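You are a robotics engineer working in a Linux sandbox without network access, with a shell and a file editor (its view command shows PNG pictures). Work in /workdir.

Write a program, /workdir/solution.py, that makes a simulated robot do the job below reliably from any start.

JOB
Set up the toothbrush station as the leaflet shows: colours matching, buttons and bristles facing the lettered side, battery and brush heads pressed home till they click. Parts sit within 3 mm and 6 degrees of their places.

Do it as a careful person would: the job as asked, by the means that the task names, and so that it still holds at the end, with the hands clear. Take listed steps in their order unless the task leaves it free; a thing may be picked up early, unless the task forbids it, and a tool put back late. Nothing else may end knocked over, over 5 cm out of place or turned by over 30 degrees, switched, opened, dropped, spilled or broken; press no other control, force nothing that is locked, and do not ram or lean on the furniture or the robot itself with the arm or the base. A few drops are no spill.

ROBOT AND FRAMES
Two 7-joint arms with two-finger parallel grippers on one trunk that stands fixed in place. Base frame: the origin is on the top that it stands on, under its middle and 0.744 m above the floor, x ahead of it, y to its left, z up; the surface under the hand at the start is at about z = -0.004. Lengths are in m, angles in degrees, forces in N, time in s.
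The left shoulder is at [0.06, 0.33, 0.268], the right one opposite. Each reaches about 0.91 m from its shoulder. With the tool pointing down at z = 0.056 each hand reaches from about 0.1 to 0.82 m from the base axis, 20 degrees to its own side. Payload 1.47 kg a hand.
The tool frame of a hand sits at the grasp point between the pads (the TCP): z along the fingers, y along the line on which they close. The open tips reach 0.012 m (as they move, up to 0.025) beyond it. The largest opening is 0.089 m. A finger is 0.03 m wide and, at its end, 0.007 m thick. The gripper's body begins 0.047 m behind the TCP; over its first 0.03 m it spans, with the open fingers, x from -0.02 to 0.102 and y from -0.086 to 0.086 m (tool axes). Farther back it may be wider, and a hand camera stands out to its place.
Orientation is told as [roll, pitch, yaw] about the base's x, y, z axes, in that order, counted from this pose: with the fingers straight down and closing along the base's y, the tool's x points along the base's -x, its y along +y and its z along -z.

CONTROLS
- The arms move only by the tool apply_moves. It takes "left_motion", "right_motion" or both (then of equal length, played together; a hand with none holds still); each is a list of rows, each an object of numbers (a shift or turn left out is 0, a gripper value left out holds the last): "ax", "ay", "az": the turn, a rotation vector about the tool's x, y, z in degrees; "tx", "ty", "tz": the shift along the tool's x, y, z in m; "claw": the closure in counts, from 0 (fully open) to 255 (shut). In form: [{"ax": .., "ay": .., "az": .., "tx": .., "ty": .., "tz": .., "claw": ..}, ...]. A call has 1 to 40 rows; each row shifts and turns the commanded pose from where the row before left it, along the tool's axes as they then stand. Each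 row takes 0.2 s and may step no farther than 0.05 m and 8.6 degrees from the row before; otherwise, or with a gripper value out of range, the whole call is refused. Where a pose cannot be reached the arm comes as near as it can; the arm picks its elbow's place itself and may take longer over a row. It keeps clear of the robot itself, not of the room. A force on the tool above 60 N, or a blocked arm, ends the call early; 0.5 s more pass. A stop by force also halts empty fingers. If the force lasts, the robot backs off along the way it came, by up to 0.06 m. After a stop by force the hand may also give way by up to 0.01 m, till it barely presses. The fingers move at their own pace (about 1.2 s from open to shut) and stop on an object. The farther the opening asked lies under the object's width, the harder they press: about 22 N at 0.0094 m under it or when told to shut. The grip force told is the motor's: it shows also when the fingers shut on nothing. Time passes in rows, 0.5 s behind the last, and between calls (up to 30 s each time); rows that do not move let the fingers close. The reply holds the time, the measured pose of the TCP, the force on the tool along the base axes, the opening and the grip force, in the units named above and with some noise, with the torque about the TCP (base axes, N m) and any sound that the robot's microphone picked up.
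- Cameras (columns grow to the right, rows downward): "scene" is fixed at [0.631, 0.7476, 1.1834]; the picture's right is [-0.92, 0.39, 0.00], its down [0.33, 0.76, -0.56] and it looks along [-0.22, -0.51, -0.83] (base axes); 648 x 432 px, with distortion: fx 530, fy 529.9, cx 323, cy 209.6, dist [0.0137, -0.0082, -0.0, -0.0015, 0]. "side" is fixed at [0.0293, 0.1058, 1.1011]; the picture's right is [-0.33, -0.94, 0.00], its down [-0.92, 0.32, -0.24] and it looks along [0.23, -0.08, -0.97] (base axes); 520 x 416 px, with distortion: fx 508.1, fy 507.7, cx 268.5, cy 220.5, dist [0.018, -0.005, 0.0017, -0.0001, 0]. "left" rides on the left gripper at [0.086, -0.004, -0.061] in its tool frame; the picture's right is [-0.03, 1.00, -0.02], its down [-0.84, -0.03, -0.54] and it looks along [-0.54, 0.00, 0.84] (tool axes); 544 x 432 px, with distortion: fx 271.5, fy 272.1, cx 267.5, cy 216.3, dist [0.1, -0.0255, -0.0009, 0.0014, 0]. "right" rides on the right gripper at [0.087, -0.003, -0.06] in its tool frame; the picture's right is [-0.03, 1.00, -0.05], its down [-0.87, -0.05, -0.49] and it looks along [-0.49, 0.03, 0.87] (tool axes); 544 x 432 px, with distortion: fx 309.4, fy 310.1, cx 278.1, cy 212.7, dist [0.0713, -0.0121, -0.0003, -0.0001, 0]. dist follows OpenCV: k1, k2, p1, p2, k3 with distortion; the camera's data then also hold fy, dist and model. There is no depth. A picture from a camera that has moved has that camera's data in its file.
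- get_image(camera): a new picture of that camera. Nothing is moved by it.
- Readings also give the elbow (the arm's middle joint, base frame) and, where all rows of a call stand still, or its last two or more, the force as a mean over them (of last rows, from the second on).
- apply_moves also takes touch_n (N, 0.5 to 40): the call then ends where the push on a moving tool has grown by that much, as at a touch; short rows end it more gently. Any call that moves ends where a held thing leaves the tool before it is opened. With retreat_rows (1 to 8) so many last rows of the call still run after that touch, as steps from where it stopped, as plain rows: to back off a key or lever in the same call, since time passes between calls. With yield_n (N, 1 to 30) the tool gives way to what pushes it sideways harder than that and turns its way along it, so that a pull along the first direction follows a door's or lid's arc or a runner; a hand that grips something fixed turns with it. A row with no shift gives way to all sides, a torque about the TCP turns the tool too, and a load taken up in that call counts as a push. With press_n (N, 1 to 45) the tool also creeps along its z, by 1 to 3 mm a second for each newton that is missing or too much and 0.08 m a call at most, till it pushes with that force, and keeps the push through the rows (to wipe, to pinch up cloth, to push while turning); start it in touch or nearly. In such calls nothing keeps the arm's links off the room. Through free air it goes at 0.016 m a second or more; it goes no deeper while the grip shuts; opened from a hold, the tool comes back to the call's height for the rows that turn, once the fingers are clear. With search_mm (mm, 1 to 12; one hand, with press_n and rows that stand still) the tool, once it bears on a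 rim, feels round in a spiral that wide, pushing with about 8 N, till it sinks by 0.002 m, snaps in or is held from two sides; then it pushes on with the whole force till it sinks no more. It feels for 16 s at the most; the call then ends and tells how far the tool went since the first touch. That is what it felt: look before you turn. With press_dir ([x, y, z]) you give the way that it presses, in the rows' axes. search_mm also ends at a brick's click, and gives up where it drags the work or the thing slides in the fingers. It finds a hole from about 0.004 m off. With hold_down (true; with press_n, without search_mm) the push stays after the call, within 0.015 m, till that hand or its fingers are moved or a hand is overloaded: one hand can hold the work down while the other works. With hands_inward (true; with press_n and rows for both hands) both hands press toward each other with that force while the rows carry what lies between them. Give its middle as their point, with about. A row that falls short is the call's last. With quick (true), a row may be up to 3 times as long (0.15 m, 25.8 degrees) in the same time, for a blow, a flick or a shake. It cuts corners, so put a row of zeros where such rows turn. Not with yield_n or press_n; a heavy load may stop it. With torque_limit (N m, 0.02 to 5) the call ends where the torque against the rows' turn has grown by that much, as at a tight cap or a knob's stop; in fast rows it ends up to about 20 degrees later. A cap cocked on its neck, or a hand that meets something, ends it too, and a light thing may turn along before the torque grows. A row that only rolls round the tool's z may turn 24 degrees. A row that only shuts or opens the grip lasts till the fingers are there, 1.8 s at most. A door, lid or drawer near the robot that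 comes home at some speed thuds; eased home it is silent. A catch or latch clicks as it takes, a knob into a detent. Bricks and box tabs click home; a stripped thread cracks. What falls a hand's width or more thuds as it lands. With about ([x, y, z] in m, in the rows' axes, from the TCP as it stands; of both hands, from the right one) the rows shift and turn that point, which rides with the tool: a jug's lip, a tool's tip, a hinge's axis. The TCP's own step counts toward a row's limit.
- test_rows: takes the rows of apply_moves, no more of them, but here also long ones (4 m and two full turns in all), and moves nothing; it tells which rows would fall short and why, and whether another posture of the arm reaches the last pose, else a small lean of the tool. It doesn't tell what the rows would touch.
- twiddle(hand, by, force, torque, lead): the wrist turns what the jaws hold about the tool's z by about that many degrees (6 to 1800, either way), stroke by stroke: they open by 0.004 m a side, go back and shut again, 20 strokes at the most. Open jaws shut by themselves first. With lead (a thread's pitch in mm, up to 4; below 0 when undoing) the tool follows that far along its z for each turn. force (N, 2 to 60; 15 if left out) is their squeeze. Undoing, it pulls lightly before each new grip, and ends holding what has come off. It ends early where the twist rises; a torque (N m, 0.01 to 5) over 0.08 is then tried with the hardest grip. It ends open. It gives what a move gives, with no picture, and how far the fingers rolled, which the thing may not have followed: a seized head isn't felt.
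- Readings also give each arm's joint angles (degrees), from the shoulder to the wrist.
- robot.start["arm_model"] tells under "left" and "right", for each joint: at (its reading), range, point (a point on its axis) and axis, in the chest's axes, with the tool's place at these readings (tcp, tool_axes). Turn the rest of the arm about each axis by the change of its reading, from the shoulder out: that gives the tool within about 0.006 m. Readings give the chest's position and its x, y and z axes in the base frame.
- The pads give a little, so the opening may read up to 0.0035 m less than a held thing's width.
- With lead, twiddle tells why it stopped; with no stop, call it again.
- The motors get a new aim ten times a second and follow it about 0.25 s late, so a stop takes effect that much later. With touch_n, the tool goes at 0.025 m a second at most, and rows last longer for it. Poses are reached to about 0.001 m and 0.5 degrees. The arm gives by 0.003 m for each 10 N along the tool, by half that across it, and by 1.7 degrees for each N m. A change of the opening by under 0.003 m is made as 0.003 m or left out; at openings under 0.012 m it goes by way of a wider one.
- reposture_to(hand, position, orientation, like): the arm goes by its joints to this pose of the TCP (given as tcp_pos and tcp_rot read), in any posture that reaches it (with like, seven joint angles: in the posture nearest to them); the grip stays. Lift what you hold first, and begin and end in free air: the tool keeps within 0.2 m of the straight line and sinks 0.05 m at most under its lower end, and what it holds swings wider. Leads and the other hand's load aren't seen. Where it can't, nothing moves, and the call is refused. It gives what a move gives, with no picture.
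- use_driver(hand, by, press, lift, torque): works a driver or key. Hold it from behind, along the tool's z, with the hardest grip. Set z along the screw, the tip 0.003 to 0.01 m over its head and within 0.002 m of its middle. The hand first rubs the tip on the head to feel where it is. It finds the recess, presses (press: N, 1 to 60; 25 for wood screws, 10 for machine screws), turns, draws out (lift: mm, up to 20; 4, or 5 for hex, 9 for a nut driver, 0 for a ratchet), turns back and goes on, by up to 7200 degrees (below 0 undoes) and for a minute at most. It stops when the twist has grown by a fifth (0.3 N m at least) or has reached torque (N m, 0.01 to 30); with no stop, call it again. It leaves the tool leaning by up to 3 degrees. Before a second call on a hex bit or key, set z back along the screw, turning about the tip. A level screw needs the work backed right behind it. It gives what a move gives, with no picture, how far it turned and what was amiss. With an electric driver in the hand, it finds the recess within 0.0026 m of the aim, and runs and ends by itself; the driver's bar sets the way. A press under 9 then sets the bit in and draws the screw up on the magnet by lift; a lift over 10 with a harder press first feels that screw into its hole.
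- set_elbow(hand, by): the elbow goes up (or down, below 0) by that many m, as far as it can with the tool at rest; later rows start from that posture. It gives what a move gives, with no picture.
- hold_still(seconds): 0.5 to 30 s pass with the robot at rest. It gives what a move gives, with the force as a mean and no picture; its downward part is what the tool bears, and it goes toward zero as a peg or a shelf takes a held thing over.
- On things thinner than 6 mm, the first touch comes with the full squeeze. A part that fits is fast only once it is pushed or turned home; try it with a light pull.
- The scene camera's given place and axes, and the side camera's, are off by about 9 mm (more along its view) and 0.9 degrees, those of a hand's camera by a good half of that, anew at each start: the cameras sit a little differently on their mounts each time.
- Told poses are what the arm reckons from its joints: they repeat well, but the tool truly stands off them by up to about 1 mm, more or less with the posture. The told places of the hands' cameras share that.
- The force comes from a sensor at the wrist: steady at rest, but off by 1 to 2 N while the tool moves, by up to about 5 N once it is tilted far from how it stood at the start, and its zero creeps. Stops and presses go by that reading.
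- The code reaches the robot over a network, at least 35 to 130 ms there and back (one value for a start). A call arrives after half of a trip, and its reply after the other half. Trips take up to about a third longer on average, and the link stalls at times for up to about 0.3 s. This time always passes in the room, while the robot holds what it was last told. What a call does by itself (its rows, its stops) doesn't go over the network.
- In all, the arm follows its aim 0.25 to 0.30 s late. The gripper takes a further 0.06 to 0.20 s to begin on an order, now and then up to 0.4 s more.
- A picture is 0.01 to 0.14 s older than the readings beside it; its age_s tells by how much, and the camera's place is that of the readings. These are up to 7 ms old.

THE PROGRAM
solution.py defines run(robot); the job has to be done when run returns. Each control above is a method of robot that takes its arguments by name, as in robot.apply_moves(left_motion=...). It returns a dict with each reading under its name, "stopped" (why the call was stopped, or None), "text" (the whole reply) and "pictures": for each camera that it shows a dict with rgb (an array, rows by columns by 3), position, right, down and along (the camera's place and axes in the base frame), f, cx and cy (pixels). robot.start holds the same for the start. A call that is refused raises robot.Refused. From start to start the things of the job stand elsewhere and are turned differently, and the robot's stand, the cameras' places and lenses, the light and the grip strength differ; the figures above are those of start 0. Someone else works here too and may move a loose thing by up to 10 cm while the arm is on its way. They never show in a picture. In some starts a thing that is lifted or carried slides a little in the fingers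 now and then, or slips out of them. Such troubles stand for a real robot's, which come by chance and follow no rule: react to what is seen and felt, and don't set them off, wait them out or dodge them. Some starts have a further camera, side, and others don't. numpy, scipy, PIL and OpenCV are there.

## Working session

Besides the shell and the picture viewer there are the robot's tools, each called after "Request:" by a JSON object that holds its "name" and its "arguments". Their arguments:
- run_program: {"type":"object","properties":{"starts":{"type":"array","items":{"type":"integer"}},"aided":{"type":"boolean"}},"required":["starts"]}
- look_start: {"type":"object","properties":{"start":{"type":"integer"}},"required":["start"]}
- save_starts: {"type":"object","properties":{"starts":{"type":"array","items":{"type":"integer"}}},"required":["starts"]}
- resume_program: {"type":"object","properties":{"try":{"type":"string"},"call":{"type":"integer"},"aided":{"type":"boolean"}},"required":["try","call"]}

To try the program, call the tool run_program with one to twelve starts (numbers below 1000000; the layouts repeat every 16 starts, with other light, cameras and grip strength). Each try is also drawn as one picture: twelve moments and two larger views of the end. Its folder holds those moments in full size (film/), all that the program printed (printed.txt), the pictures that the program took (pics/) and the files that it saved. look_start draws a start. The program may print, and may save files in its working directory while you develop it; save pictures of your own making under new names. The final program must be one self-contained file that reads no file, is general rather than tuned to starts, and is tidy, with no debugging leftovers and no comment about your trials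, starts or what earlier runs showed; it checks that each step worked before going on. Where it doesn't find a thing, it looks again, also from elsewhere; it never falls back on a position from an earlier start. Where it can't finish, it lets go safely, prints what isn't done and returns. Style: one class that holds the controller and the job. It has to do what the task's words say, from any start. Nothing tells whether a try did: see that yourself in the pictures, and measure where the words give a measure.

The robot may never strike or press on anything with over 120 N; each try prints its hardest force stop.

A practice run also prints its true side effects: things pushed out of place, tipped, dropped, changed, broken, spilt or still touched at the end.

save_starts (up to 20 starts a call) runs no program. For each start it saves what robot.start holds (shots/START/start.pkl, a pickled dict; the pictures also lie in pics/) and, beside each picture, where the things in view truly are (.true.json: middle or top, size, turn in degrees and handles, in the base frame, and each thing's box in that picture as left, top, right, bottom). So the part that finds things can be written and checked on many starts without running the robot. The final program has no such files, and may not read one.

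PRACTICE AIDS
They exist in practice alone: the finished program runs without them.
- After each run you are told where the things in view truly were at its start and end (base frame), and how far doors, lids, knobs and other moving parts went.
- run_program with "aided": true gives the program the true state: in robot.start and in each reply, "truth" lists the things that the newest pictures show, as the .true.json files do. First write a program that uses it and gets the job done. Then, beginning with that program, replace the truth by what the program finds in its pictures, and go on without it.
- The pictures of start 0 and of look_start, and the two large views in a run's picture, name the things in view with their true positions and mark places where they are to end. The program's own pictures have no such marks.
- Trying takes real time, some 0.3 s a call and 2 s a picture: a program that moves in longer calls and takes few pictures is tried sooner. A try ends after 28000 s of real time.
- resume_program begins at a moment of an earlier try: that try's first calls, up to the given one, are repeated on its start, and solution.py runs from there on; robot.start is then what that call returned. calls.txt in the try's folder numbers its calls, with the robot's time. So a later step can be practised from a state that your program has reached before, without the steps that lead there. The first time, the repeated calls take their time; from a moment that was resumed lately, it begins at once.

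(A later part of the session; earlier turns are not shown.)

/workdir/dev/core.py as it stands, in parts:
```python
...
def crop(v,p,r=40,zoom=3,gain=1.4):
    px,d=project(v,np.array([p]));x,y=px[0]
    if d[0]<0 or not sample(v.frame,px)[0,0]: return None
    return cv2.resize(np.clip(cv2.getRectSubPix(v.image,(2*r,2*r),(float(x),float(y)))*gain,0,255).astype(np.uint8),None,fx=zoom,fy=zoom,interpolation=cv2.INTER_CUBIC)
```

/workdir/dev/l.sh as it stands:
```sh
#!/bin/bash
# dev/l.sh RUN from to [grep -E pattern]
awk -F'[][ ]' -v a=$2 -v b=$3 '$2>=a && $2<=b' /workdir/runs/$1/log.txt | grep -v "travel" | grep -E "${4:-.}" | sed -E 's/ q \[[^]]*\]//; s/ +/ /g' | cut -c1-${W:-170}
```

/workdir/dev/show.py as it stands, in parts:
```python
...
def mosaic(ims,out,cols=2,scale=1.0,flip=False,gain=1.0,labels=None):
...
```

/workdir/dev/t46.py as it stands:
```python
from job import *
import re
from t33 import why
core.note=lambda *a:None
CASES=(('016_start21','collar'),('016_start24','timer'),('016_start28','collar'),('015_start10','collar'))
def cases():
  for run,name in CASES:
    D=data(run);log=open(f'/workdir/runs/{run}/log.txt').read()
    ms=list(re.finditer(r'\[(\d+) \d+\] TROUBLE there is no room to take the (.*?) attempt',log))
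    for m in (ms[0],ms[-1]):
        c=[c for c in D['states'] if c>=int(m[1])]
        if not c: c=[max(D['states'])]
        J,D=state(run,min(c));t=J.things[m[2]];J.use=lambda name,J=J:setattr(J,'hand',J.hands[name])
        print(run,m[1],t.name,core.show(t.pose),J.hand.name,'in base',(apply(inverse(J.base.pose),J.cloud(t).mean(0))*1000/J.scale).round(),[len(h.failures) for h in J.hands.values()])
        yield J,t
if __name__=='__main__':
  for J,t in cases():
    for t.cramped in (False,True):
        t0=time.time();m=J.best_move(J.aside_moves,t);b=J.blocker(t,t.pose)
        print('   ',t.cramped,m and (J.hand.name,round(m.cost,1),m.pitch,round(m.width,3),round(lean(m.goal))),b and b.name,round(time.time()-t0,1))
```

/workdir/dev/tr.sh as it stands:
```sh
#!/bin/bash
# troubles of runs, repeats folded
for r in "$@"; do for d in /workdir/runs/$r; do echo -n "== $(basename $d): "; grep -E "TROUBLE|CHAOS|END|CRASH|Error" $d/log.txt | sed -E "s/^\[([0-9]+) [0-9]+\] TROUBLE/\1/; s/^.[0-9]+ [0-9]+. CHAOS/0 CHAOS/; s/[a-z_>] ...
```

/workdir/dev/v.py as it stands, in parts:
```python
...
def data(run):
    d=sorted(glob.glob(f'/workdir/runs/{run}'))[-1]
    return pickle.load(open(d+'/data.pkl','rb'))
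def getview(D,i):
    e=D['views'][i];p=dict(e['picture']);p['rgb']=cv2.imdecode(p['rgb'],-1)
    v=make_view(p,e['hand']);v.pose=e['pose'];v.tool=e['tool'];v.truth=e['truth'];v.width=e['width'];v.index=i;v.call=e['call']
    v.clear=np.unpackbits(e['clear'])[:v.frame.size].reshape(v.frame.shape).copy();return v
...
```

Request:
{"name": "run_program", "arguments": {"starts": [18,19,22,31,16,17,20,21], "aided": true}}

```text
start 18: the program ran to its end; ended at 3821 s after 1956 calls; force stops 0; side effects: none; picture: runs/020_start18/film.png
truly, at the start (base frame, m): station base middle [0.281, 0.068, 0.015], turned -52.0 degrees; blue toothbrush handle middle [0.338, 0.384, 0.069], turned -83.0 degrees; blue brush collar middle [0.449, 0.45, -0.003], turned -43.0 degrees; pink toothbrush handle middle [0.292, 0.293, 0.069], turned -83.0 degrees; pink brush collar middle [0.409, 0.375, -0.003], turned 112.0 degrees; green toothbrush handle middle [0.455, 0.268, 0.069], turned -82.0 degrees; green brush collar middle [0.356, 0.329, -0.003], turned 61.0 degrees; floss box middle [0.209, -0.287, 0.015], turned -173.0 degrees; sand timer middle [0.412, -0.129, 0.031], turned -60.0 degrees; rinse cup middle [0.169, -0.167, 0.029], turned 49.0 degrees; brush head middle [0.362, -0.157, 0.041], turned -92.0 degrees; brush head middle [0.357, -0.185, 0.041], turned -103.0 degrees; brush head middle [0.357, -0.226, 0.041], turned -80.0 degrees; battery pack middle [0.482, -0.317, 0.004], turned -41.0 degrees; lid middle [0.727, -0.29, 0.26], turned -105.0 degrees; leaflet middle [0.636, 0.073, 0.122], turned -92.0 degrees
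truly, at the end (base frame, m): station base middle [0.36, 0.112, 0.015], turned -52.0 degrees; blue toothbrush handle middle [0.28, 0.179, 0.089], turned -51.0 degrees; blue brush collar middle [0.28, 0.179, 0.143], turned -96.0 degrees; pink toothbrush handle middle [0.314, 0.134, 0.089], turned -52.0 degrees; pink brush collar middle [0.314, 0.135, 0.143], turned 76.0 degrees; green toothbrush handle middle [0.348, 0.09, 0.089], turned -50.0 degrees; green brush collar middle [0.349, 0.09, 0.143], turned 28.0 degrees; floss box middle [0.418, 0.104, 0.035], turned 128.0 degrees; sand timer middle [0.457, 0.052, 0.051], turned -53.0 degrees; rinse cup middle [0.396, 0.034, 0.049], turned 91.0 degrees; brush head middle [0.312, 0.133, 0.185], turned -54.0 degrees; brush head middle [0.362, 0.029, 0.021], turned 23.0 degrees; brush head middle [0.278, 0.178, 0.184], turned -53.0 degrees; battery pack middle [0.347, 0.196, 0.03], turned -52.0 degrees; parts bin middle [0.389, 0.587, 0.06], turned -84.0 degrees; parts bin middle [0.425, -0.436, 0.06], turned -117.0 degrees
Not done: green handle's head (there is no room to take the green handle's head)

start 19: the program ran to its end; ended at 1991 s after 1226 calls; force stops 0; side effects: none; picture: runs/020_start19/film.png
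truly, at the start (base frame, m): station base middle [0.329, 0.119, 0.018], turned -171.0 degrees; blue toothbrush handle middle [0.22, 0.324, 0.074], turned -36.0 degrees; blue brush collar middle [0.078, 0.188, 0.0], turned -51.0 degrees; pink toothbrush handle middle [0.356, 0.281, 0.074], turned -36.0 degrees; pink brush collar middle [0.09, 0.238, 0.0], turned -9.0 degrees; green toothbrush handle middle [0.267, 0.388, 0.074], turned -120.0 degrees; green brush collar middle [0.298, 0.256, 0.0], turned 178.0 degrees; floss box middle [0.438, -0.094, 0.018], turned -14.0 degrees; sand timer middle [0.111, 0.08, 0.035], turned -34.0 degrees; rinse cup middle [0.515, -0.148, 0.032], turned -153.0 degrees; brush head middle [0.336, -0.121, 0.045], turned -87.0 degrees; brush head middle [0.33, -0.158, 0.045], turned -91.0 degrees; brush head middle [0.336, -0.191, 0.045], turned -87.0 degrees; battery pack middle [0.231, -0.325, 0.007], turned 167.0 degrees; lid middle [0.685, -0.184, 0.263], turned -52.0 degrees; leaflet middle [0.625, 0.138, 0.132], turned -81.0 degrees
truly, at the end (base frame, m): station base middle [0.329, 0.12, 0.018], turned -171.0 degrees; blue toothbrush handle middle [0.429, 0.16, 0.095], turned -171.0 degrees; blue brush collar middle [0.43, 0.161, 0.15], turned 104.0 degrees; pink toothbrush handle middle [0.373, 0.151, 0.095], turned -171.0 degrees; pink brush collar middle [0.372, 0.151, 0.15], turned 45.0 degrees; green toothbrush handle middle [0.316, 0.142, 0.095], turned -168.0 degrees; green brush collar middle [0.317, 0.142, 0.15], turned 173.0 degrees; floss box middle [0.294, 0.072, 0.039], turned 9.0 degrees; sand timer middle [0.227, 0.062, 0.056], turned -40.0 degrees; rinse cup middle [0.241, 0.127, 0.053], turned -113.0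 degrees; brush head middle [0.429, 0.162, 0.193], turned -171.0 degrees; brush head middle [0.316, 0.144, 0.193], turned -171.0 degrees; brush head middle [0.372, 0.153, 0.194], turned -171.0 degrees; battery pack middle [0.411, 0.091, 0.034], turned 9.0 degrees; parts bin middle [0.295, 0.658, 0.055], turned -87.0 degrees; parts bin middle [0.414, -0.422, 0.055], turned -87.0 degrees

start 22: the program ran to its end; ended at 1722 s after 1065 calls; force stops 0; side effects: none; picture: runs/020_start22/film.png
truly, at the start (base frame, m): station base middle [0.26, 0.051, 0.015], turned -80.0 degrees; blue toothbrush handle middle [0.307, 0.431, 0.07], turned -81.0 degrees; blue brush collar middle [0.163, 0.415, -0.003], turned 137.0 degrees; pink toothbrush handle middle [0.196, 0.231, 0.07], turned -56.0 degrees; pink brush collar middle [0.369, 0.114, -0.003], turned -65.0 degrees; green toothbrush handle middle [0.264, 0.275, 0.07], turned -73.0 degrees; green brush collar middle [0.361, 0.069, -0.003], turned 179.0 degrees; floss box middle [0.38, -0.391, 0.015], turned -1.0 degrees; sand timer middle [0.302, -0.369, 0.031], turned -94.0 degrees; rinse cup middle [0.449, 0.014, 0.029], turned 102.0 degrees; brush head middle [0.316, -0.171, 0.042], turned -72.0 degrees; brush head middle [0.317, -0.212, 0.042], turned -83.0 degrees; brush head middle [0.323, -0.257, 0.042], turned -78.0 degrees; battery pack middle [0.11, 0.055, 0.004], turned 136.0 degrees; lid middle [0.621, -0.303, 0.26], turned -125.0 degrees; leaflet middle [0.599, 0.073, 0.129], turned -89.0 degrees
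truly, at the end (base frame, m): station base middle [0.26, 0.051, 0.015], turned -80.0 degrees; blue toothbrush handle middle [0.219, 0.149, 0.091], turned -79.0 degrees; blue brush collar middle [0.219, 0.149, 0.146], turned 86.0 degrees; pink toothbrush handle middle [0.229, 0.094, 0.091], turned -81.0 degrees; pink brush collar middle [0.228, 0.094, 0.146], turned -85.0 degrees; green toothbrush handle middle [0.238, 0.037, 0.091], turned -79.0 degrees; green brush collar middle [0.239, 0.036, 0.146], turned 161.0 degrees; floss box middle [0.309, 0.017, 0.036], turned 100.0 degrees; sand timer middle [0.32, -0.049, 0.052], turned -83.0 degrees; rinse cup middle [0.255, -0.037, 0.05], turned 113.0 degrees; brush head middle [0.227, 0.093, 0.189], turned -79.0 degrees; brush head middle [0.217, 0.149, 0.188], turned -79.0 degrees; brush head middle [0.236, 0.037, 0.189], turned -80.0 degrees; battery pack middle [0.288, 0.133, 0.03], turned -79.0 degrees; parts bin middle [0.306, 0.588, 0.052], turned -84.0 degrees; parts bin middle [0.38, -0.503, 0.052], turned -87.0 degrees

start 31: the program ran to its end; ended at 2237 s after 1234 calls; force stops 0; side effects: head green was dropped, not set down; picture: runs/020_start31/film.png
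truly, at the start (base frame, m): station base middle [0.319, 0.101, 0.014], turned -90.0 degrees; blue toothbrush handle middle [0.453, 0.4, 0.068], turned -52.0 degrees; blue brush collar middle [0.334, 0.352, -0.003], turned -97.0 degrees; pink toothbrush handle middle [0.486, 0.209, 0.068], turned -113.0 degrees; pink brush collar middle [0.405, 0.373, -0.003], turned -119.0 degrees; green toothbrush handle middle [0.267, 0.275, 0.068], turned -110.0 degrees; green brush collar middle [0.212, 0.196, -0.003], turned -77.0 degrees; floss box middle [0.208, 0.043, 0.014], turned -160.0 degrees; sand timer middle [0.432, -0.252, 0.03], turned -30.0 degrees; rinse cup middle [0.269, -0.245, 0.028], turned -91.0 degrees; brush head middle [0.339, -0.16, 0.041], turned -100.0 degrees; brush head middle [0.329, -0.254, 0.041], turned -81.0 degrees; brush head middle [0.344, -0.297, 0.041], turned -91.0 degrees; battery pack middle [0.452, 0.059, 0.003], turned 116.0 degrees; leaflet middle [0.638, 0.081, 0.12], turned -93.0 degrees; lid middle [0.7, 0.393, 0.102], turned -114.0 degrees
truly, at the end (base frame, m): station base middle [0.34, 0.025, 0.014], turned -90.0 degrees; blue toothbrush handle middle [0.317, 0.126, 0.089], turned -91.0 degrees; blue brush collar middle [0.318, 0.126, 0.142], turned -141.0 degrees; pink toothbrush handle middle [0.317, 0.071, 0.089], turned -88.0 degrees; pink brush collar middle [0.317, 0.071, 0.142], turned -146.0 degrees; green toothbrush handle middle [0.318, 0.015, 0.089], turned -90.0 degrees; green brush collar middle [0.317, 0.015, 0.142], turned -92.0 degrees; floss box middle [0.381, -0.016, 0.035], turned 90.0 degrees; sand timer middle [0.38, -0.081, 0.05], turned 0.0 degrees; rinse cup middle [0.321, -0.058, 0.048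], turned -60.0 degrees; brush head middle [0.339, -0.16, 0.041], turned -100.0 degrees; brush head middle [0.329, -0.254, 0.041], turned -81.0 degrees; brush head middle [0.356, 0.057, 0.051], turned -89.0 degrees; battery pack middle [0.381, 0.099, 0.029], turned 90.0 degrees; parts bin middle [0.385, -0.512, 0.057], turned -92.0 degrees; parts bin middle [0.422, 0.576, 0.057], turned -92.0 degrees
Not done: blue handle's head, pink handle's head, green handle's head (there is no room to take the blue handle's head)

start 16: the program ran to its end; ended at 3761 s after 2059 calls; force stops 0; side effects: none; picture: runs/020_start16/film.png
truly, at the start (base frame, m): station base middle [0.304, 0.105, 0.018], turned 156.0 degrees; blue toothbrush handle middle [0.428, 0.335, 0.073], turned -89.0 degrees; blue brush collar middle [0.356, 0.303, 0.0], turned -144.0 degrees; pink toothbrush handle middle [0.3, 0.343, 0.073], turned -93.0 degrees; pink brush collar middle [0.397, 0.239, 0.0], turned -41.0 degrees; green toothbrush handle middle [0.364, 0.388, 0.073], turned -118.0 degrees; green brush collar middle [0.491, 0.422, 0.0], turned 120.0 degrees; floss box middle [0.554, -0.267, 0.018], turned 42.0 degrees; sand timer middle [0.5, 0.016, 0.034], turned -173.0 degrees; rinse cup middle [0.108, -0.197, 0.032], turned -134.0 degrees; brush head middle [0.357, -0.095, 0.044], turned -109.0 degrees; brush head middle [0.361, -0.162, 0.044], turned -73.0 degrees; brush head middle [0.346, -0.21, 0.044], turned -86.0 degrees; battery pack middle [0.351, -0.316, 0.007], turned 148.0 degrees; leaflet middle [0.663, 0.107, 0.127], turned -92.0 degrees; laundry detergent middle [0.73, -0.21, 0.138], turned -102.0 degrees
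truly, at the end (base frame, m): station base middle [0.3, 0.101, 0.018], turned 155.0 degrees; blue toothbrush handle middle [0.403, 0.078, 0.093], turned 155.0 degrees; blue brush collar middle [0.404, 0.078, 0.148], turned -170.0 degrees; pink toothbrush handle middle [0.353, 0.102, 0.093], turned 154.0 degrees; pink brush collar middle [0.353, 0.102, 0.148], turned -80.0 degrees; green toothbrush handle middle [0.302, 0.125, 0.093], turned 154.0 degrees; green brush collar middle [0.302, 0.125, 0.148], turned 65.0 degrees; floss box middle [0.245, 0.081, 0.039], turned -25.0 degrees; sand timer middle [0.186, 0.111, 0.055], turned -137.0 degrees; rinse cup middle [0.233, 0.155, 0.052], turned -129.0 degrees; brush head middle [0.357, -0.079, 0.002], turned 101.0 degrees; brush head middle [0.404, 0.08, 0.191], turned 155.0 degrees; brush head middle [0.29, -0.247, 0.002], turned -89.0 degrees; battery pack middle [0.351, 0.031, 0.033], turned -25.0 degrees; parts bin middle [0.411, -0.451, 0.064], turned -91.0 degrees; parts bin middle [0.402, 0.636, 0.064], turned -67.0 degrees
Not done: pink handle's head, green handle's head (the hand was stopped on its way)

start 17: the program ran to its end; ended at 4783 s after 2548 calls; force stops 0; side effects: head green was dropped, not set down; picture: runs/020_start17/film.png
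truly, at the start (base frame, m): station base middle [0.22, 0.002, 0.019], turned -130.0 degrees; blue toothbrush handle middle [0.264, 0.232, 0.074], turned -93.0 degrees; blue brush collar middle [0.36, 0.269, 0.001], turned -157.0 degrees; pink toothbrush handle middle [0.391, 0.248, 0.074], turned -61.0 degrees; pink brush collar middle [0.287, 0.19, 0.001], turned 153.0 degrees; green toothbrush handle middle [0.427, 0.399, 0.074], turned -85.0 degrees; green brush collar middle [0.312, 0.286, 0.001], turned 109.0 degrees; floss box middle [0.397, -0.183, 0.019], turned -71.0 degrees; sand timer middle [0.444, -0.17, 0.035], turned -118.0 degrees; rinse cup middle [0.155, -0.212, 0.033], turned 168.0 degrees; brush head middle [0.332, -0.211, 0.045], turned -79.0 degrees; brush head middle [0.343, -0.271, 0.045], turned -72.0 degrees; brush head middle [0.358, -0.299, 0.045], turned -76.0 degrees; battery pack middle [0.454, -0.365, 0.008], turned -140.0 degrees; lid middle [0.666, -0.27, 0.264], turned -71.0 degrees; laundry detergent middle [0.666, -0.27, 0.139], turned -71.0 degrees
truly, at the end (base frame, m): station base middle [0.221, 0.002, 0.019], turned -130.0 degrees; blue toothbrush handle middle [0.269, 0.096, 0.094], turned -130.0 degrees; blue brush collar middle [0.269, 0.096, 0.148], turned 163.0 degrees; pink toothbrush handle middle [0.232, 0.054, 0.094], turned -128.0 degrees; pink brush collar middle [0.233, 0.054, 0.148], turned 129.0 degrees; green toothbrush handle middle [0.197, 0.009, 0.094], turned -130.0 degrees; green brush collar middle [0.196, 0.009, 0.148], turned 51.0 degrees; floss box middle [0.225, -0.057, 0.039], turned -129.0 degrees; sand timer middle [0.182, -0.106, 0.055], turned -83.0 degrees; rinse cup middle [0.151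, -0.049, 0.053], turned -173.0 degrees; brush head middle [0.268, 0.097, 0.191], turned -130.0 degrees; brush head middle [0.231, 0.055, 0.191], turned -130.0 degrees; brush head middle [0.245, -0.019, 0.056], turned -147.0 degrees; battery pack middle [0.301, 0.033, 0.034], turned 50.0 degrees; parts bin middle [0.348, 0.552, 0.062], turned -68.0 degrees; parts bin middle [0.418, -0.522, 0.062], turned -87.0 degrees
Not done: green handle's head (there is no room to take the green handle's head)

start 20: the program ran to its end; ended at 2447 s after 1464 calls; force stops 0; side effects: none; picture: runs/020_start20/film.png
truly, at the start (base frame, m): station base middle [0.242, -0.015, 0.014], turned 165.0 degrees; blue toothbrush handle middle [0.321, 0.237, 0.069], turned -113.0 degrees; blue brush collar middle [0.36, 0.197, -0.004], turned 48.0 degrees; pink toothbrush handle middle [0.431, 0.269, 0.069], turned -84.0 degrees; pink brush collar middle [0.319, 0.163, -0.004], turned 110.0 degrees; green toothbrush handle middle [0.231, 0.163, 0.069], turned -106.0 degrees; green brush collar middle [0.172, 0.205, -0.004], turned -154.0 degrees; floss box middle [0.133, -0.217, 0.014], turned -124.0 degrees; sand timer middle [0.48, -0.152, 0.03], turned 152.0 degrees; rinse cup middle [0.475, 0.09, 0.028], turned 177.0 degrees; brush head middle [0.375, -0.22, 0.041], turned -95.0 degrees; brush head middle [0.369, -0.298, 0.041], turned -90.0 degrees; brush head middle [0.385, -0.335, 0.041], turned -86.0 degrees; battery pack middle [0.511, -0.281, 0.003], turned -49.0 degrees; lid middle [0.699, 0.373, 0.103], turned -62.0 degrees; parts bin middle [0.373, 0.504, 0.058], turned -42.0 degrees
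truly, at the end (base frame, m): station base middle [0.242, -0.015, 0.014], turned 165.0 degrees; blue toothbrush handle middle [0.35, -0.019, 0.09], turned 165.0 degrees; blue brush collar middle [0.35, -0.019, 0.145], turned 17.0 degrees; pink toothbrush handle middle [0.294, -0.004, 0.09], turned 168.0 degrees; pink brush collar middle [0.294, -0.004, 0.145], turned 105.0 degrees; green toothbrush handle middle [0.239, 0.01, 0.09], turned 168.0 degrees; green brush collar middle [0.239, 0.011, 0.145], turned -147.0 degrees; floss box middle [0.189, -0.043, 0.035], turned 165.0 degrees; sand timer middle [0.127, -0.025, 0.051], turned -149.0 degrees; rinse cup middle [0.165, 0.028, 0.049], turned 131.0 degrees; brush head middle [0.294, -0.002, 0.188], turned 165.0 degrees; brush head middle [0.24, 0.012, 0.189], turned 164.0 degrees; brush head middle [0.35, -0.017, 0.188], turned 164.0 degrees; battery pack middle [0.304, -0.075, 0.029], turned -15.0 degrees; parts bin middle [0.373, 0.504, 0.058], turned -42.0 degrees; parts bin middle [0.419, -0.535, 0.058], turned -72.0 degrees

start 21: the program ran to its end; ended at 3362 s after 1948 calls; force stops 0; side effects: none; picture: runs/020_start21/film.png
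truly, at the start (base frame, m): station base middle [0.212, -0.05, 0.018], turned -86.0 degrees; blue toothbrush handle middle [0.307, 0.247, 0.075], turned -72.0 degrees; blue brush collar middle [0.434, 0.034, 0.0], turned -152.0 degrees; pink toothbrush handle middle [0.348, 0.143, 0.075], turned -69.0 degrees; pink brush collar middle [0.483, -0.015, 0.0], turned 10.0 degrees; green toothbrush handle middle [0.425, 0.195, 0.075], turned -67.0 degrees; green brush collar middle [0.363, 0.181, 0.0], turned 13.0 degrees; floss box middle [0.127, -0.407, 0.018], turned 125.0 degrees; sand timer middle [0.462, -0.457, 0.035], turned -8.0 degrees; rinse cup middle [0.434, -0.365, 0.032], turned 110.0 degrees; brush head middle [0.356, -0.279, 0.045], turned -88.0 degrees; brush head middle [0.35, -0.336, 0.045], turned -79.0 degrees; brush head middle [0.345, -0.39, 0.045], turned -75.0 degrees; battery pack middle [0.214, -0.352, 0.006], turned 167.0 degrees; leaflet middle [0.634, -0.062, 0.118], turned -85.0 degrees; lid middle [0.669, -0.406, 0.262], turned -112.0 degrees
truly, at the end (base frame, m): station base middle [0.209, -0.045, 0.018], turned -86.0 degrees; blue toothbrush handle middle [0.178, 0.061, 0.097], turned -85.0 degrees; blue brush collar middle [0.178, 0.062, 0.153], turned -161.0 degrees; pink toothbrush handle middle [0.182, 0.002, 0.097], turned -86.0 degrees; pink brush collar middle [0.181, 0.003, 0.153], turned 36.0 degrees; green toothbrush handle middle [0.185, -0.056, 0.097], turned -86.0 degrees; green brush collar middle [0.186, -0.056, 0.153], turned -8.0 degrees; floss box middle [0.255, -0.086, 0.04], turned -87.0 degrees; sand timer middle [0.258, -0.154, 0.056], turned 70.0 degrees; rinse cup middle [0.194, -0.134, 0.054],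 turned 144.0 degrees; brush head middle [0.183, -0.056, 0.197], turned -86.0 degrees; brush head middle [0.179, 0.002, 0.197], turned -87.0 degrees; brush head middle [0.176, 0.061, 0.197], turned -87.0 degrees; battery pack middle [0.247, 0.036, 0.034], turned -86.0 degrees; parts bin middle [0.353, 0.492, 0.057], turned -86.0 degrees; parts bin middle [0.394, -0.613, 0.057], turned -78.0 degrees
```

```bash
cd /workdir; dev/tr.sh '020_*' | sed -E 's/attempt>step>//g; s/make_room>set_aside/MR/g' | cut -c1-1500
```

```text
== 020_start16:  | 176 battery moved MR>take>seize | 0 CHAOS battery 13 24 | 198 battery slipped  | 0 CHAOS floss 12 17 | 428 floss slipped  | 0 CHAOS cup 5 12 | 592 cup slipped  | 0 CHAOS pink collar 6 8 | 901 pink collar slipped  | 938 fingers did not close on pink collar recover>MR>take>seize(x2) | 977 pink collar moved recover>MR>take>seize | 990 no room to take pink collar recover>MR | 1222 blue-head is not in sight locate | 0 CHAOS blue-head 3 7 | 1276 blue-head slipped  | 1372 STOP MR>take>seize>go(x2) | 0 CHAOS pink-head 0 17 | 1564 pink-head slipped  | 1843 STOP MR>take>seize>go(x12) | [2059 3761] END real 5576 cpu 1881 
== 020_start17:  | 0 CHAOS cup 7 8 | 319 cup slipped  | 344 cup moved recover>MR>take>seize | 0 CHAOS blue handle 3 9 | 529 blue handle slipped  | 0 CHAOS pink handle 12 13 | 715 pink handle slipped  | 0 CHAOS blue-head 12 13 | 1059 blue-head slipped (x3) | 1426 STOP MR>take>seize>go(x4) | 0 CHAOS pink-head 0 15 | 1649 pink-head slipped  | 1811 STOP MR>take>seize>go(x3) | 0 CHAOS green-head 12 15 | 2165 green-head slipped  | 2401 no room to take green-head MR(x17) | [2548 4783] END real 6444 cpu 2157 
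== 020_start18:  | 474 battery slipped  | 0 CHAOS blue handle 1 10 | 708 blue handle slipped  | 0 CHAOS blue-head 15 16 | 1072 blue-head slipped  | 1117 blue-head moved recover>MR>take>seize | 1447 blue-head does not go in insert | 0 CHAOS green-head 9 13 | 1576 green-head slipped  | 1715 no room to take green-head recover>MR | 1827 no room to take green-head MR(x15) | [1956 3821] END real 5338 cpu 1540 
== 020_start19:  | 0 CHAOS blue collar 13 15 | 487 blue collar slipped  | 506 no room to take blue collar recover>MR | 585 STOP recover>MR>take>seize>go | 0 CHAOS green collar 3 7 | 835 green collar slipped  | 0 CHAOS pink-head 2 16 | 1049 pink-head slipped  | [1226 1991] END real 3232 cpu 758 
== 020_start20:  | 0 CHAOS floss 10 13 | 263 floss slipped  | 0 CHAOS green handle 2 16 | 538 green handle slipped  | 0 CHAOS pink collar 0 9 | 761 pink collar slipped  | 0 CHAOS blue-head 6 36 | 943 blue-head slipped  | 977 STOP MR>take>seize>go(x2) | 0 CHAOS green-head 7 19 | 1185 green-head slipped  | [1464 2447] END real 3739 cpu 894 
== 020_start21:  | 0 CHAOS timer 10 13 | 194 timer slipped  | 0 CHAOS cup 0 12 | 426 cup slipped  | 0 CHAOS green handle 3 13 | 627 green handle slipped  | 780 blue collar moved take>seize | 0 CHAOS blue collar 8 11 | 814 blue collar slipped  | 861 fingers did not close on blue collar recover>MR>take>seize(x2) | 900 STOP recover>MR>take>seize>go | 920 STOP recover>MR>take>seize>travel | 938 STOP recover>MR>take>seize>go | 959 fingers did not close on blue collar recover>MR>take>seize | 976 green handle moved recover>MR>take>seize | 0 CHAOS pink collar 0 12 | 1152 pink collar slipped  | 0 CHAOS green collar 6 12 | 1224 green collar slipped  | 1440 pink-head is not in sight locate | 0 CHAOS green-head 2 12 | 1633 green-head slipped  | [1948 3362] END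 real 5089 cpu 1467 
== 020_start22:  | 0 CHAOS green-head 11 14 | 747 green-head slipped  | 898 STOP MR>take>seize>go | [1065 1722] END real 2716 cpu 597 
== 020_start31:  | 94 station base is not seen clearly get_ready>calibrate_on | 0 CHAOS battery 3 10 | 243 battery slipped  | 269 STOP recover>MR>take>seize>go(x2) | 0 CHAOS pink collar 4 12 | 727 pink collar slipped  | 0 CHAOS blue-head 14 17 | 911 blue-head slipped  | 1069 no room to take blue-head MR(x17) | [1234 2237] END real 3636 cpu 986 
```

```bash
cd /workdir && W=200 dev/l.sh 020_start16 1822 1885 "PLAN|TROUB|search|fit|TOUCH|truth"; W=200 dev/l.sh 020_start16 1836 1845 "apply"; W=200 dev/l.sh 020_start22 885 899 "PLAN|TROUB|search|fit|TOUCH|truth"; W=200 dev/l.sh 020_start20 960 978 "PLAN|TROUB|search|fit|TOUCH|truth"
```

```text
[1826 3097] search pink handle's head [322, 323] 1.34 [ 0.3193 -0.0815 0.0032] yaw 96.4 lean 90.0
[1836 3112] search pink handle's head [324, 325] 1.39 [ 0.3192 -0.0812 0.0032] yaw 96.3 lean 90.0
[1836 3112] search green handle's head [324, 325] 0.92 None
[1838 3112] PLAN pink handle's head cost 3.9 pitch -30 spin 90 open 0.033 [ 0.3002 -0.0422 -0.003 ] yaw -163.7 lean 0.0
[1842 3148] fit 469 pink handle's head [326] q 0.62 sh 1.00 d [1. 0.8 0. ] [ 0.7 -0.4 0. ] [ 0.3202 -0.0804 0.0032] yaw 95.5 lean 90.0
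[1843 3149] . apply r 2 {'touch_n': 6} [0.3653, -0.0761, 0.0349] [0.2, -30.0, -174.6] F [0.8, -0.3, 0.6] w 0.0332 {'stopped': "stopped in row 2 (right hand): TOUCH"}
[1843 3149] TROUBLE the hand was stopped on its way attempt>step>move_on>make_room>set_aside>take>seize>go
[1854 3162] search pink handle's head [327, 328] 1.45 [ 0.3185 -0.0811 0.0032] yaw 96.2 lean 90.0
[1854 3162] search green handle's head [327, 328] 0.92 None
[1856 3162] PLAN pink handle's head cost 6.7 pitch -30 spin 90 open 0.031 [ 0.2014 -0.062 -0.003 ] yaw -143.8 lean 0.0
[1860 3198] fit 470 pink handle's head [329] q 0.59 sh 1.00 d [1.4 0.3 0. ] [ 0.6 -0.3 -0. ] [ 0.32 -0.0808 0.0032] yaw 95.5 lean 90.0
[1861 3200] . apply r 2 {'touch_n': 6} [0.3452, -0.0784, 0.0354] [0.0, -29.9, -174.5] F [1.1, 0.2, 0.6] w 0.0308 {'stopped': "stopped in row 2 (right hand): TOUCH"}
[1861 3200] TROUBLE the hand was stopped on its way attempt>step>move_on>make_room>set_aside>take>seize>go
[1872 3213] search pink handle's head [330, 331] 1.49 [ 0.3192 -0.0813 0.0032] yaw -11.1 lean 90.0
[1872 3213] search green handle's head [330, 331] 0.92 None
[1876 3248] PLAN pink handle's head cost 3.8 pitch -30 spin 90 open 0.033 [ 0.2001 -0.0621 -0.003 ] yaw 167.2 lean 0.0
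[1882 3257] fit 471 pink handle's head [332] q 0.64 sh 1.00 d [ 0.5 0.4 -0. ] [ 1. -0. -0.] [ 0.3197 -0.0809 0.0032] yaw -2.7 lean 90.0
[1883 3259] . apply l 2 {'touch_n': 6} [0.365, -0.0764, 0.0346] [0.0, -29.9, -173.6] F [-0.8, -0.4, 0.2] w 0.0332 {'stopped': "stopped in row 2 (left hand): TOUCH"}
[1883 3259] TROUBLE the hand was stopped on its way attempt>step>move_on>make_room>set_aside>take>seize>go
[1839 3144] . apply r 1 [0.3751, -0.0757, 0.109] [0.0, -7.1, 176.9] F [1.2, 0.6, -0.7] w 0.0332 
[1841 3148] . apply r 11 [0.3645, -0.0763, 0.0509] [0.1, -30.3, -173.7] F [1.1, 0.3, -0.9] w 0.0332 
[1843 3149] . apply r 2 {'touch_n': 6} [0.3653, -0.0761, 0.0349] [0.2, -30.0, -174.6] F [0.8, -0.3, 0.6] w 0.0332 {'stopped': "stopped in row 2 (right hand): TOUCH"}
[1844 3150] . apply r 1 [0.3653, -0.0761, 0.0348] [0.2, -30.0, -174.6] F [1.3, 0.0, -0.6] w 0.0452 
[1845 3151] . apply r 2 [0.3655, -0.077, 0.0948] [0.2, -29.9, -174.6] F [1.1, 0.2, -0.7] w 0.0452 
[891 1385] search green handle's head [146, 147] 1.57 [ 0.4039 -0.1245 0.0001] yaw 177.2 lean 93.6
[893 1385] PLAN green handle's head cost 4.9 pitch -30 spin 90 open 0.028 [ 0.42 -0.138 -0.0065] yaw -5.8 lean 0.0
[897 1423] fit 328 green handle's head [148] q 0.72 sh 1.00 d [ 0.6 -0.5 0. ] [ 0. -0.2 0. ] [ 0.4044 -0.125 0.0001] yaw 177.0 lean 93.6
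[898 1426] . apply r 2 {'touch_n': 6} [0.407, -0.0778, 0.0224] [0.0, -33.7, -93.2] F [-0.7, -0.6, 2.0] w 0.0285 {'stopped': "stopped in row 2 (right hand): TOUCH"}
[898 1426] TROUBLE the hand was stopped on its way attempt>step>move_on>make_room>set_aside>take>seize>go
[962 1518] search blue handle's head [165, 166] 1.51 [ 0.4124 -0.2941 -0.0013] yaw 71.3 lean 90.0
[962 1518] fit 226 pink handle's head [165, 166] q 0.66 sh 1.57 d [-0.1 -0.6 0. ] [-0. -0. 0.] [ 0.3768 -0.2206 0.0025] yaw -94.3 lean 0.0
[962 1518] fit 227 green handle's head [165, 166] q 0.63 sh 2.00 d [-0.1 -0.4 0. ] [-0. -0. -0.] [ 0.3707 -0.2972 0.0025] yaw -87.6 lean 0.0
[970 1534] search blue handle's head [167, 168] 1.47 [ 0.4126 -0.294 -0.0013] yaw 71.2 lean 90.0
[970 1534] fit 228 pink handle's head [167, 168] q 0.74 sh 2.00 d [ 0.3 -0.7 0. ] [-0. -0. -0.] [ 0.3772 -0.2207 0.0025] yaw -94.3 lean 0.0
[970 1534] fit 229 green handle's head [167, 168] q 0.67 sh 1.91 d [-0. -0.3 -0. ] [-0. -0. -0.] [ 0.3707 -0.2972 0.0025] yaw -87.6 lean 0.0
[972 1534] PLAN blue handle's head cost 3.0 pitch -30 spin 94 open 0.028 [ 0.4799 -0.0379 -0.0076] yaw 11.2 lean 0.0
[976 1568] fit 230 blue handle's head [169] q 0.79 sh 1.00 d [-0.5 -0. 0. ] [0. 0.1 0. ] [ 0.4121 -0.2941 -0.0013] yaw 71.3 lean 90.0
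[977 1570] . apply r 2 {'touch_n': 6} [0.4555, -0.3082, 0.0213] [0.1, -30.0, 161.1] F [0.6, -1.0, 1.0] w 0.0281 {'stopped': "stopped in row 2 (right hand): TOUCH"}
[977 1570] TROUBLE the hand was stopped on its way attempt>step>move_on>make_room>set_aside>take>seize>go
```

```bash
cd /workdir && W=200 dev/l.sh 020_start18 1810 1845 "PLAN|TROUB|search|truth";  W=200 dev/l.sh 020_start31 1050 1085 "PLAN|TROUB|search|truth"; W=200 dev/l.sh 020_start17 2380 2415 "PLAN|TROUB|search|truth"; for r in 18 31 17; do grep "truth brush" runs/020_start$r/log.txt | tail -1; done; cat dev/t51.py dev/t33.py
```

```text
[1813 3463] truth rinse cup [0.396, 0.034, 0.049] 91.0 0
[1827 3481] search green handle's head [316, 317] 1.16 [ 0.1178 -0.337 0.0113] yaw -174.1 lean 90.0
[1827 3481] TROUBLE there is no room to take the green handle's head attempt>step>move_on>make_room>set_aside
[1836 3502] search green handle's head [318, 319] 1.21 [ 0.1187 -0.3318 0.0113] yaw -24.8 lean 90.0
[1836 3502] TROUBLE there is no room to take the green handle's head attempt>step>move_on>make_room>set_aside
[1845 3522] search green handle's head [320, 321] 1.22 [ 0.1184 -0.3326 0.0113] yaw -25.6 lean 90.0
[1845 3522] TROUBLE there is no room to take the green handle's head attempt>step>move_on>make_room>set_aside
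[1069 1842] search blue handle's head [196, 197] 1.21 [ 0.1183 -0.332 0.009 ] yaw -25.5 lean 90.0
[1069 1842] TROUBLE there is no room to take the blue handle's head attempt>step>move_on>make_room>set_aside
[1078 1862] search blue handle's head [198, 199] 1.16 [ 0.1184 -0.318 0.009 ] yaw -149.1 lean 90.0
[1078 1862] TROUBLE there is no room to take the blue handle's head attempt>step>move_on>make_room>set_aside
[2393 4423] search green handle's head [411, 412] 1.06 [0.0315 0.3722 0.0044] yaw 106.4 lean 90.0
[2401 4434] search green handle's head [413, 414] 1.03 [0.029 0.3747 0.0044] yaw 95.0 lean 90.0
[2401 4434] TROUBLE there is no room to take the green handle's head attempt>step>move_on>make_room>set_aside
[2410 4453] search green handle's head [415, 416] 1.2 [0.0286 0.3748 0.0044] yaw 95.3 lean 90.0
[2410 4453] TROUBLE there is no room to take the green handle's head attempt>step>move_on>make_room>set_aside
[1583 3041]    truth brush head [0.362, 0.029, 0.021] 23.0 94
[918 1608]    truth brush head [0.356, 0.057, 0.051] -89.0 0
[2182 4078]    truth brush head [0.268, 0.097, 0.191] -130.0 0
from t46 import *
for J,t in list(cases())[:6:2]:
    t0=time.time();print([b.name for b in J.blockers(t,t.pose)],time.time()-t0)
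J,D=state('018_start10',897);t=J.things['pink collar'];print([b.name for b in J.blockers(t,t.pose)])
from job import *
def why(J,t,n=6):
    room=J.room(t);rows=[]
    holds=t.holds if lean(t.pose)<45 else [t.skin[:,2].max()*.5]
    for g in grasps(t,J.scale,holds[0],0.008):
        p=g.tool[None];a=raised(p,.04);w=gate(a[0],a[0][2,3]+.08)[None];o=g.width+.009
        m,r,f=hand_balls(o);pts=apply(g.tool,m);fr=room_left(room,pts,r)
        rows.append((float(work_cost(room,J.hand.arm,p,o)[0][0]),g.pitch,round(heading(-g.tool[:3,0])),round(g.width,3),[round(float(hand_cost(room,x,o)[0])) for x in (p,a,w)],[round(float(arm_cost(room,J.hand.arm,x)[0][0])) for x in (p,w)],round(fr[f].min()*1e3),round(fr[~f].min()*1e3)))
    for r in sorted(rows)[:n]: print('  ',J.hand.name,round(r[0],1),*r[1:])
if __name__=='__main__':
  for run,call,name in (('013_start2',100,'battery'),('013_start7',680,"green handle's head"),('013_start11',260,'timer'),('013_start9',538,'green collar')):
    D=data(run);J,D=state(run,min(c for c in D['states'] if c>=call));t=J.things[name];print(run,name,core.show(t.pose),J.hand.name)
    for J.hand in J.hands.values(): why(J,t,3)
```

```bash
cd /workdir && (W=150 dev/l.sh 020_start18 1576 1815 "PLAN|TROUB|search green"; echo;  W=150 dev/l.sh 020_start31 911 1060 "PLAN|TROUB|search blue"; echo; W=150 dev/l.sh 020_start17 2165 2390 "PLAN|TROUB|search green") | sed -E "s/ (green|blue) handle's head//; s/attempt>step>//"; grep "truth brush" runs/020_start17/log.txt | tail -3
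```

```text
[1588 3053] search [265, 266] 1.28 [ 0.3761 -0.0069 0.0224] yaw 24.4 lean 90.0
[1590 3053] PLAN cup cost 1.1 pitch 0 spin 120 open 0.07 [ 0.18 0.02 -0.004] yaw -32.4 lean 0.0
[1614 3124] search [269, 270] 0.85 None
[1622 3140] search [271, 272] 1.07 [0.3352 0.0412 0.0021] yaw 26.9 lean 90.0
[1630 3160] search [273, 274] 0.86 [0.4183 0.1 0.0021] yaw -51.6 lean 90.0
[1643 3187] search [275, 276] 1.2 [0.3464 0.0475 0.0113] yaw 17.7 lean 90.0
[1651 3202] search [277, 278] 0.85 None
[1659 3214] search [279, 280] 0.93 [0.3497 0.0554 0.0334] yaw 17.7 lean 90.0
[1667 3230] search [281, 282] 0.85 None
[1697 3274] search [283, 284, 285, 286, 287, 288, 289, 290] 1.06 [ 0.0955 -0.3758 0.0113] yaw 148.6 lean 90.0
[1707 3307] search [291, 292] 1.08 [ 0.1186 -0.3317 0.0113] yaw -24.3 lean 90.0
[1715 3318] search [293, 294] 1.1 [ 0.1189 -0.3318 0.0113] yaw -25.2 lean 90.0
[1715 3318] TROUBLE there is no room to take the recover>make_room>set_aside
[1724 3339] search [295, 296] 1.17 [ 0.1204 -0.3221 0.0113] yaw -20.4 lean 90.0
[1793 3421] PLAN cup cost 1.1 pitch 0 spin 45 open 0.07 [0.3942 0.0341 0.0162] yaw 22.4 lean 0.0

[941 1648] search [165, 166] 0.85 None
[949 1664] search [167, 168] 0.85 None
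[957 1679] search [169, 170] 0.85 None
[987 1721] search [171, 172, 173, 174, 175, 176, 177, 178] 1.0 [ 0.0844 -0.3926 0.009 ] yaw 152.3 lean 90.0
[997 1758] search [179, 180] 1.0 [ 0.119 -0.332 0.009] yaw -25.5 lean 90.0

[2248 4173] search [378, 379] 0.85 None
[2258 4198] search [380, 381] 0.85 None
[2268 4221] search [382, 383] 0.85 None
[2296 4267] search [384, 385, 386, 387, 388, 389, 390, 391] 0.99 [0.0951 0.274 0.0138] yaw 161.9 lean 90.0
[2306 4300] search [392, 393] 0.9 [0.083 0.3934 0.0044] yaw 29.2 lean 90.0
[2316 4318] search [394, 395] 0.98 [0.0846 0.3806 0.0044] yaw 33.1 lean 90.0
[2140 4021]    truth brush head [0.231, 0.055, 0.191] -130.0 0
[2178 4073]    truth brush head [0.245, -0.019, 0.056] -147.0 2
[2182 4078]    truth brush head [0.268, 0.097, 0.191] -130.0 0
```

```bash
cd /workdir/dev && cat > t60.py <<'E'
from job import *
core.note=lambda *a:None
ims=[];lab=[]
for run,call,c,ids in (('020_start18',1576,(0.362,0.029,0.021),(265,266,269,270,271,272)),('020_start31',911,(0.356,0.057,0.051),(165,166,167)),('020_start17',2165,(0.245,-0.019,0.056),(378,379,380))):
    D=data(run)
    for i in ids:
        im=crop(getview(D,i),c,r=82,zoom=2)
        if im is not None: ims.append(im);lab.append(f"{run[-2:]} {i}")
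mosaic(ims,'/workdir/viz/v.png',cols=4,labels=lab)
E
python t60.py
```

```text
(no output)
```

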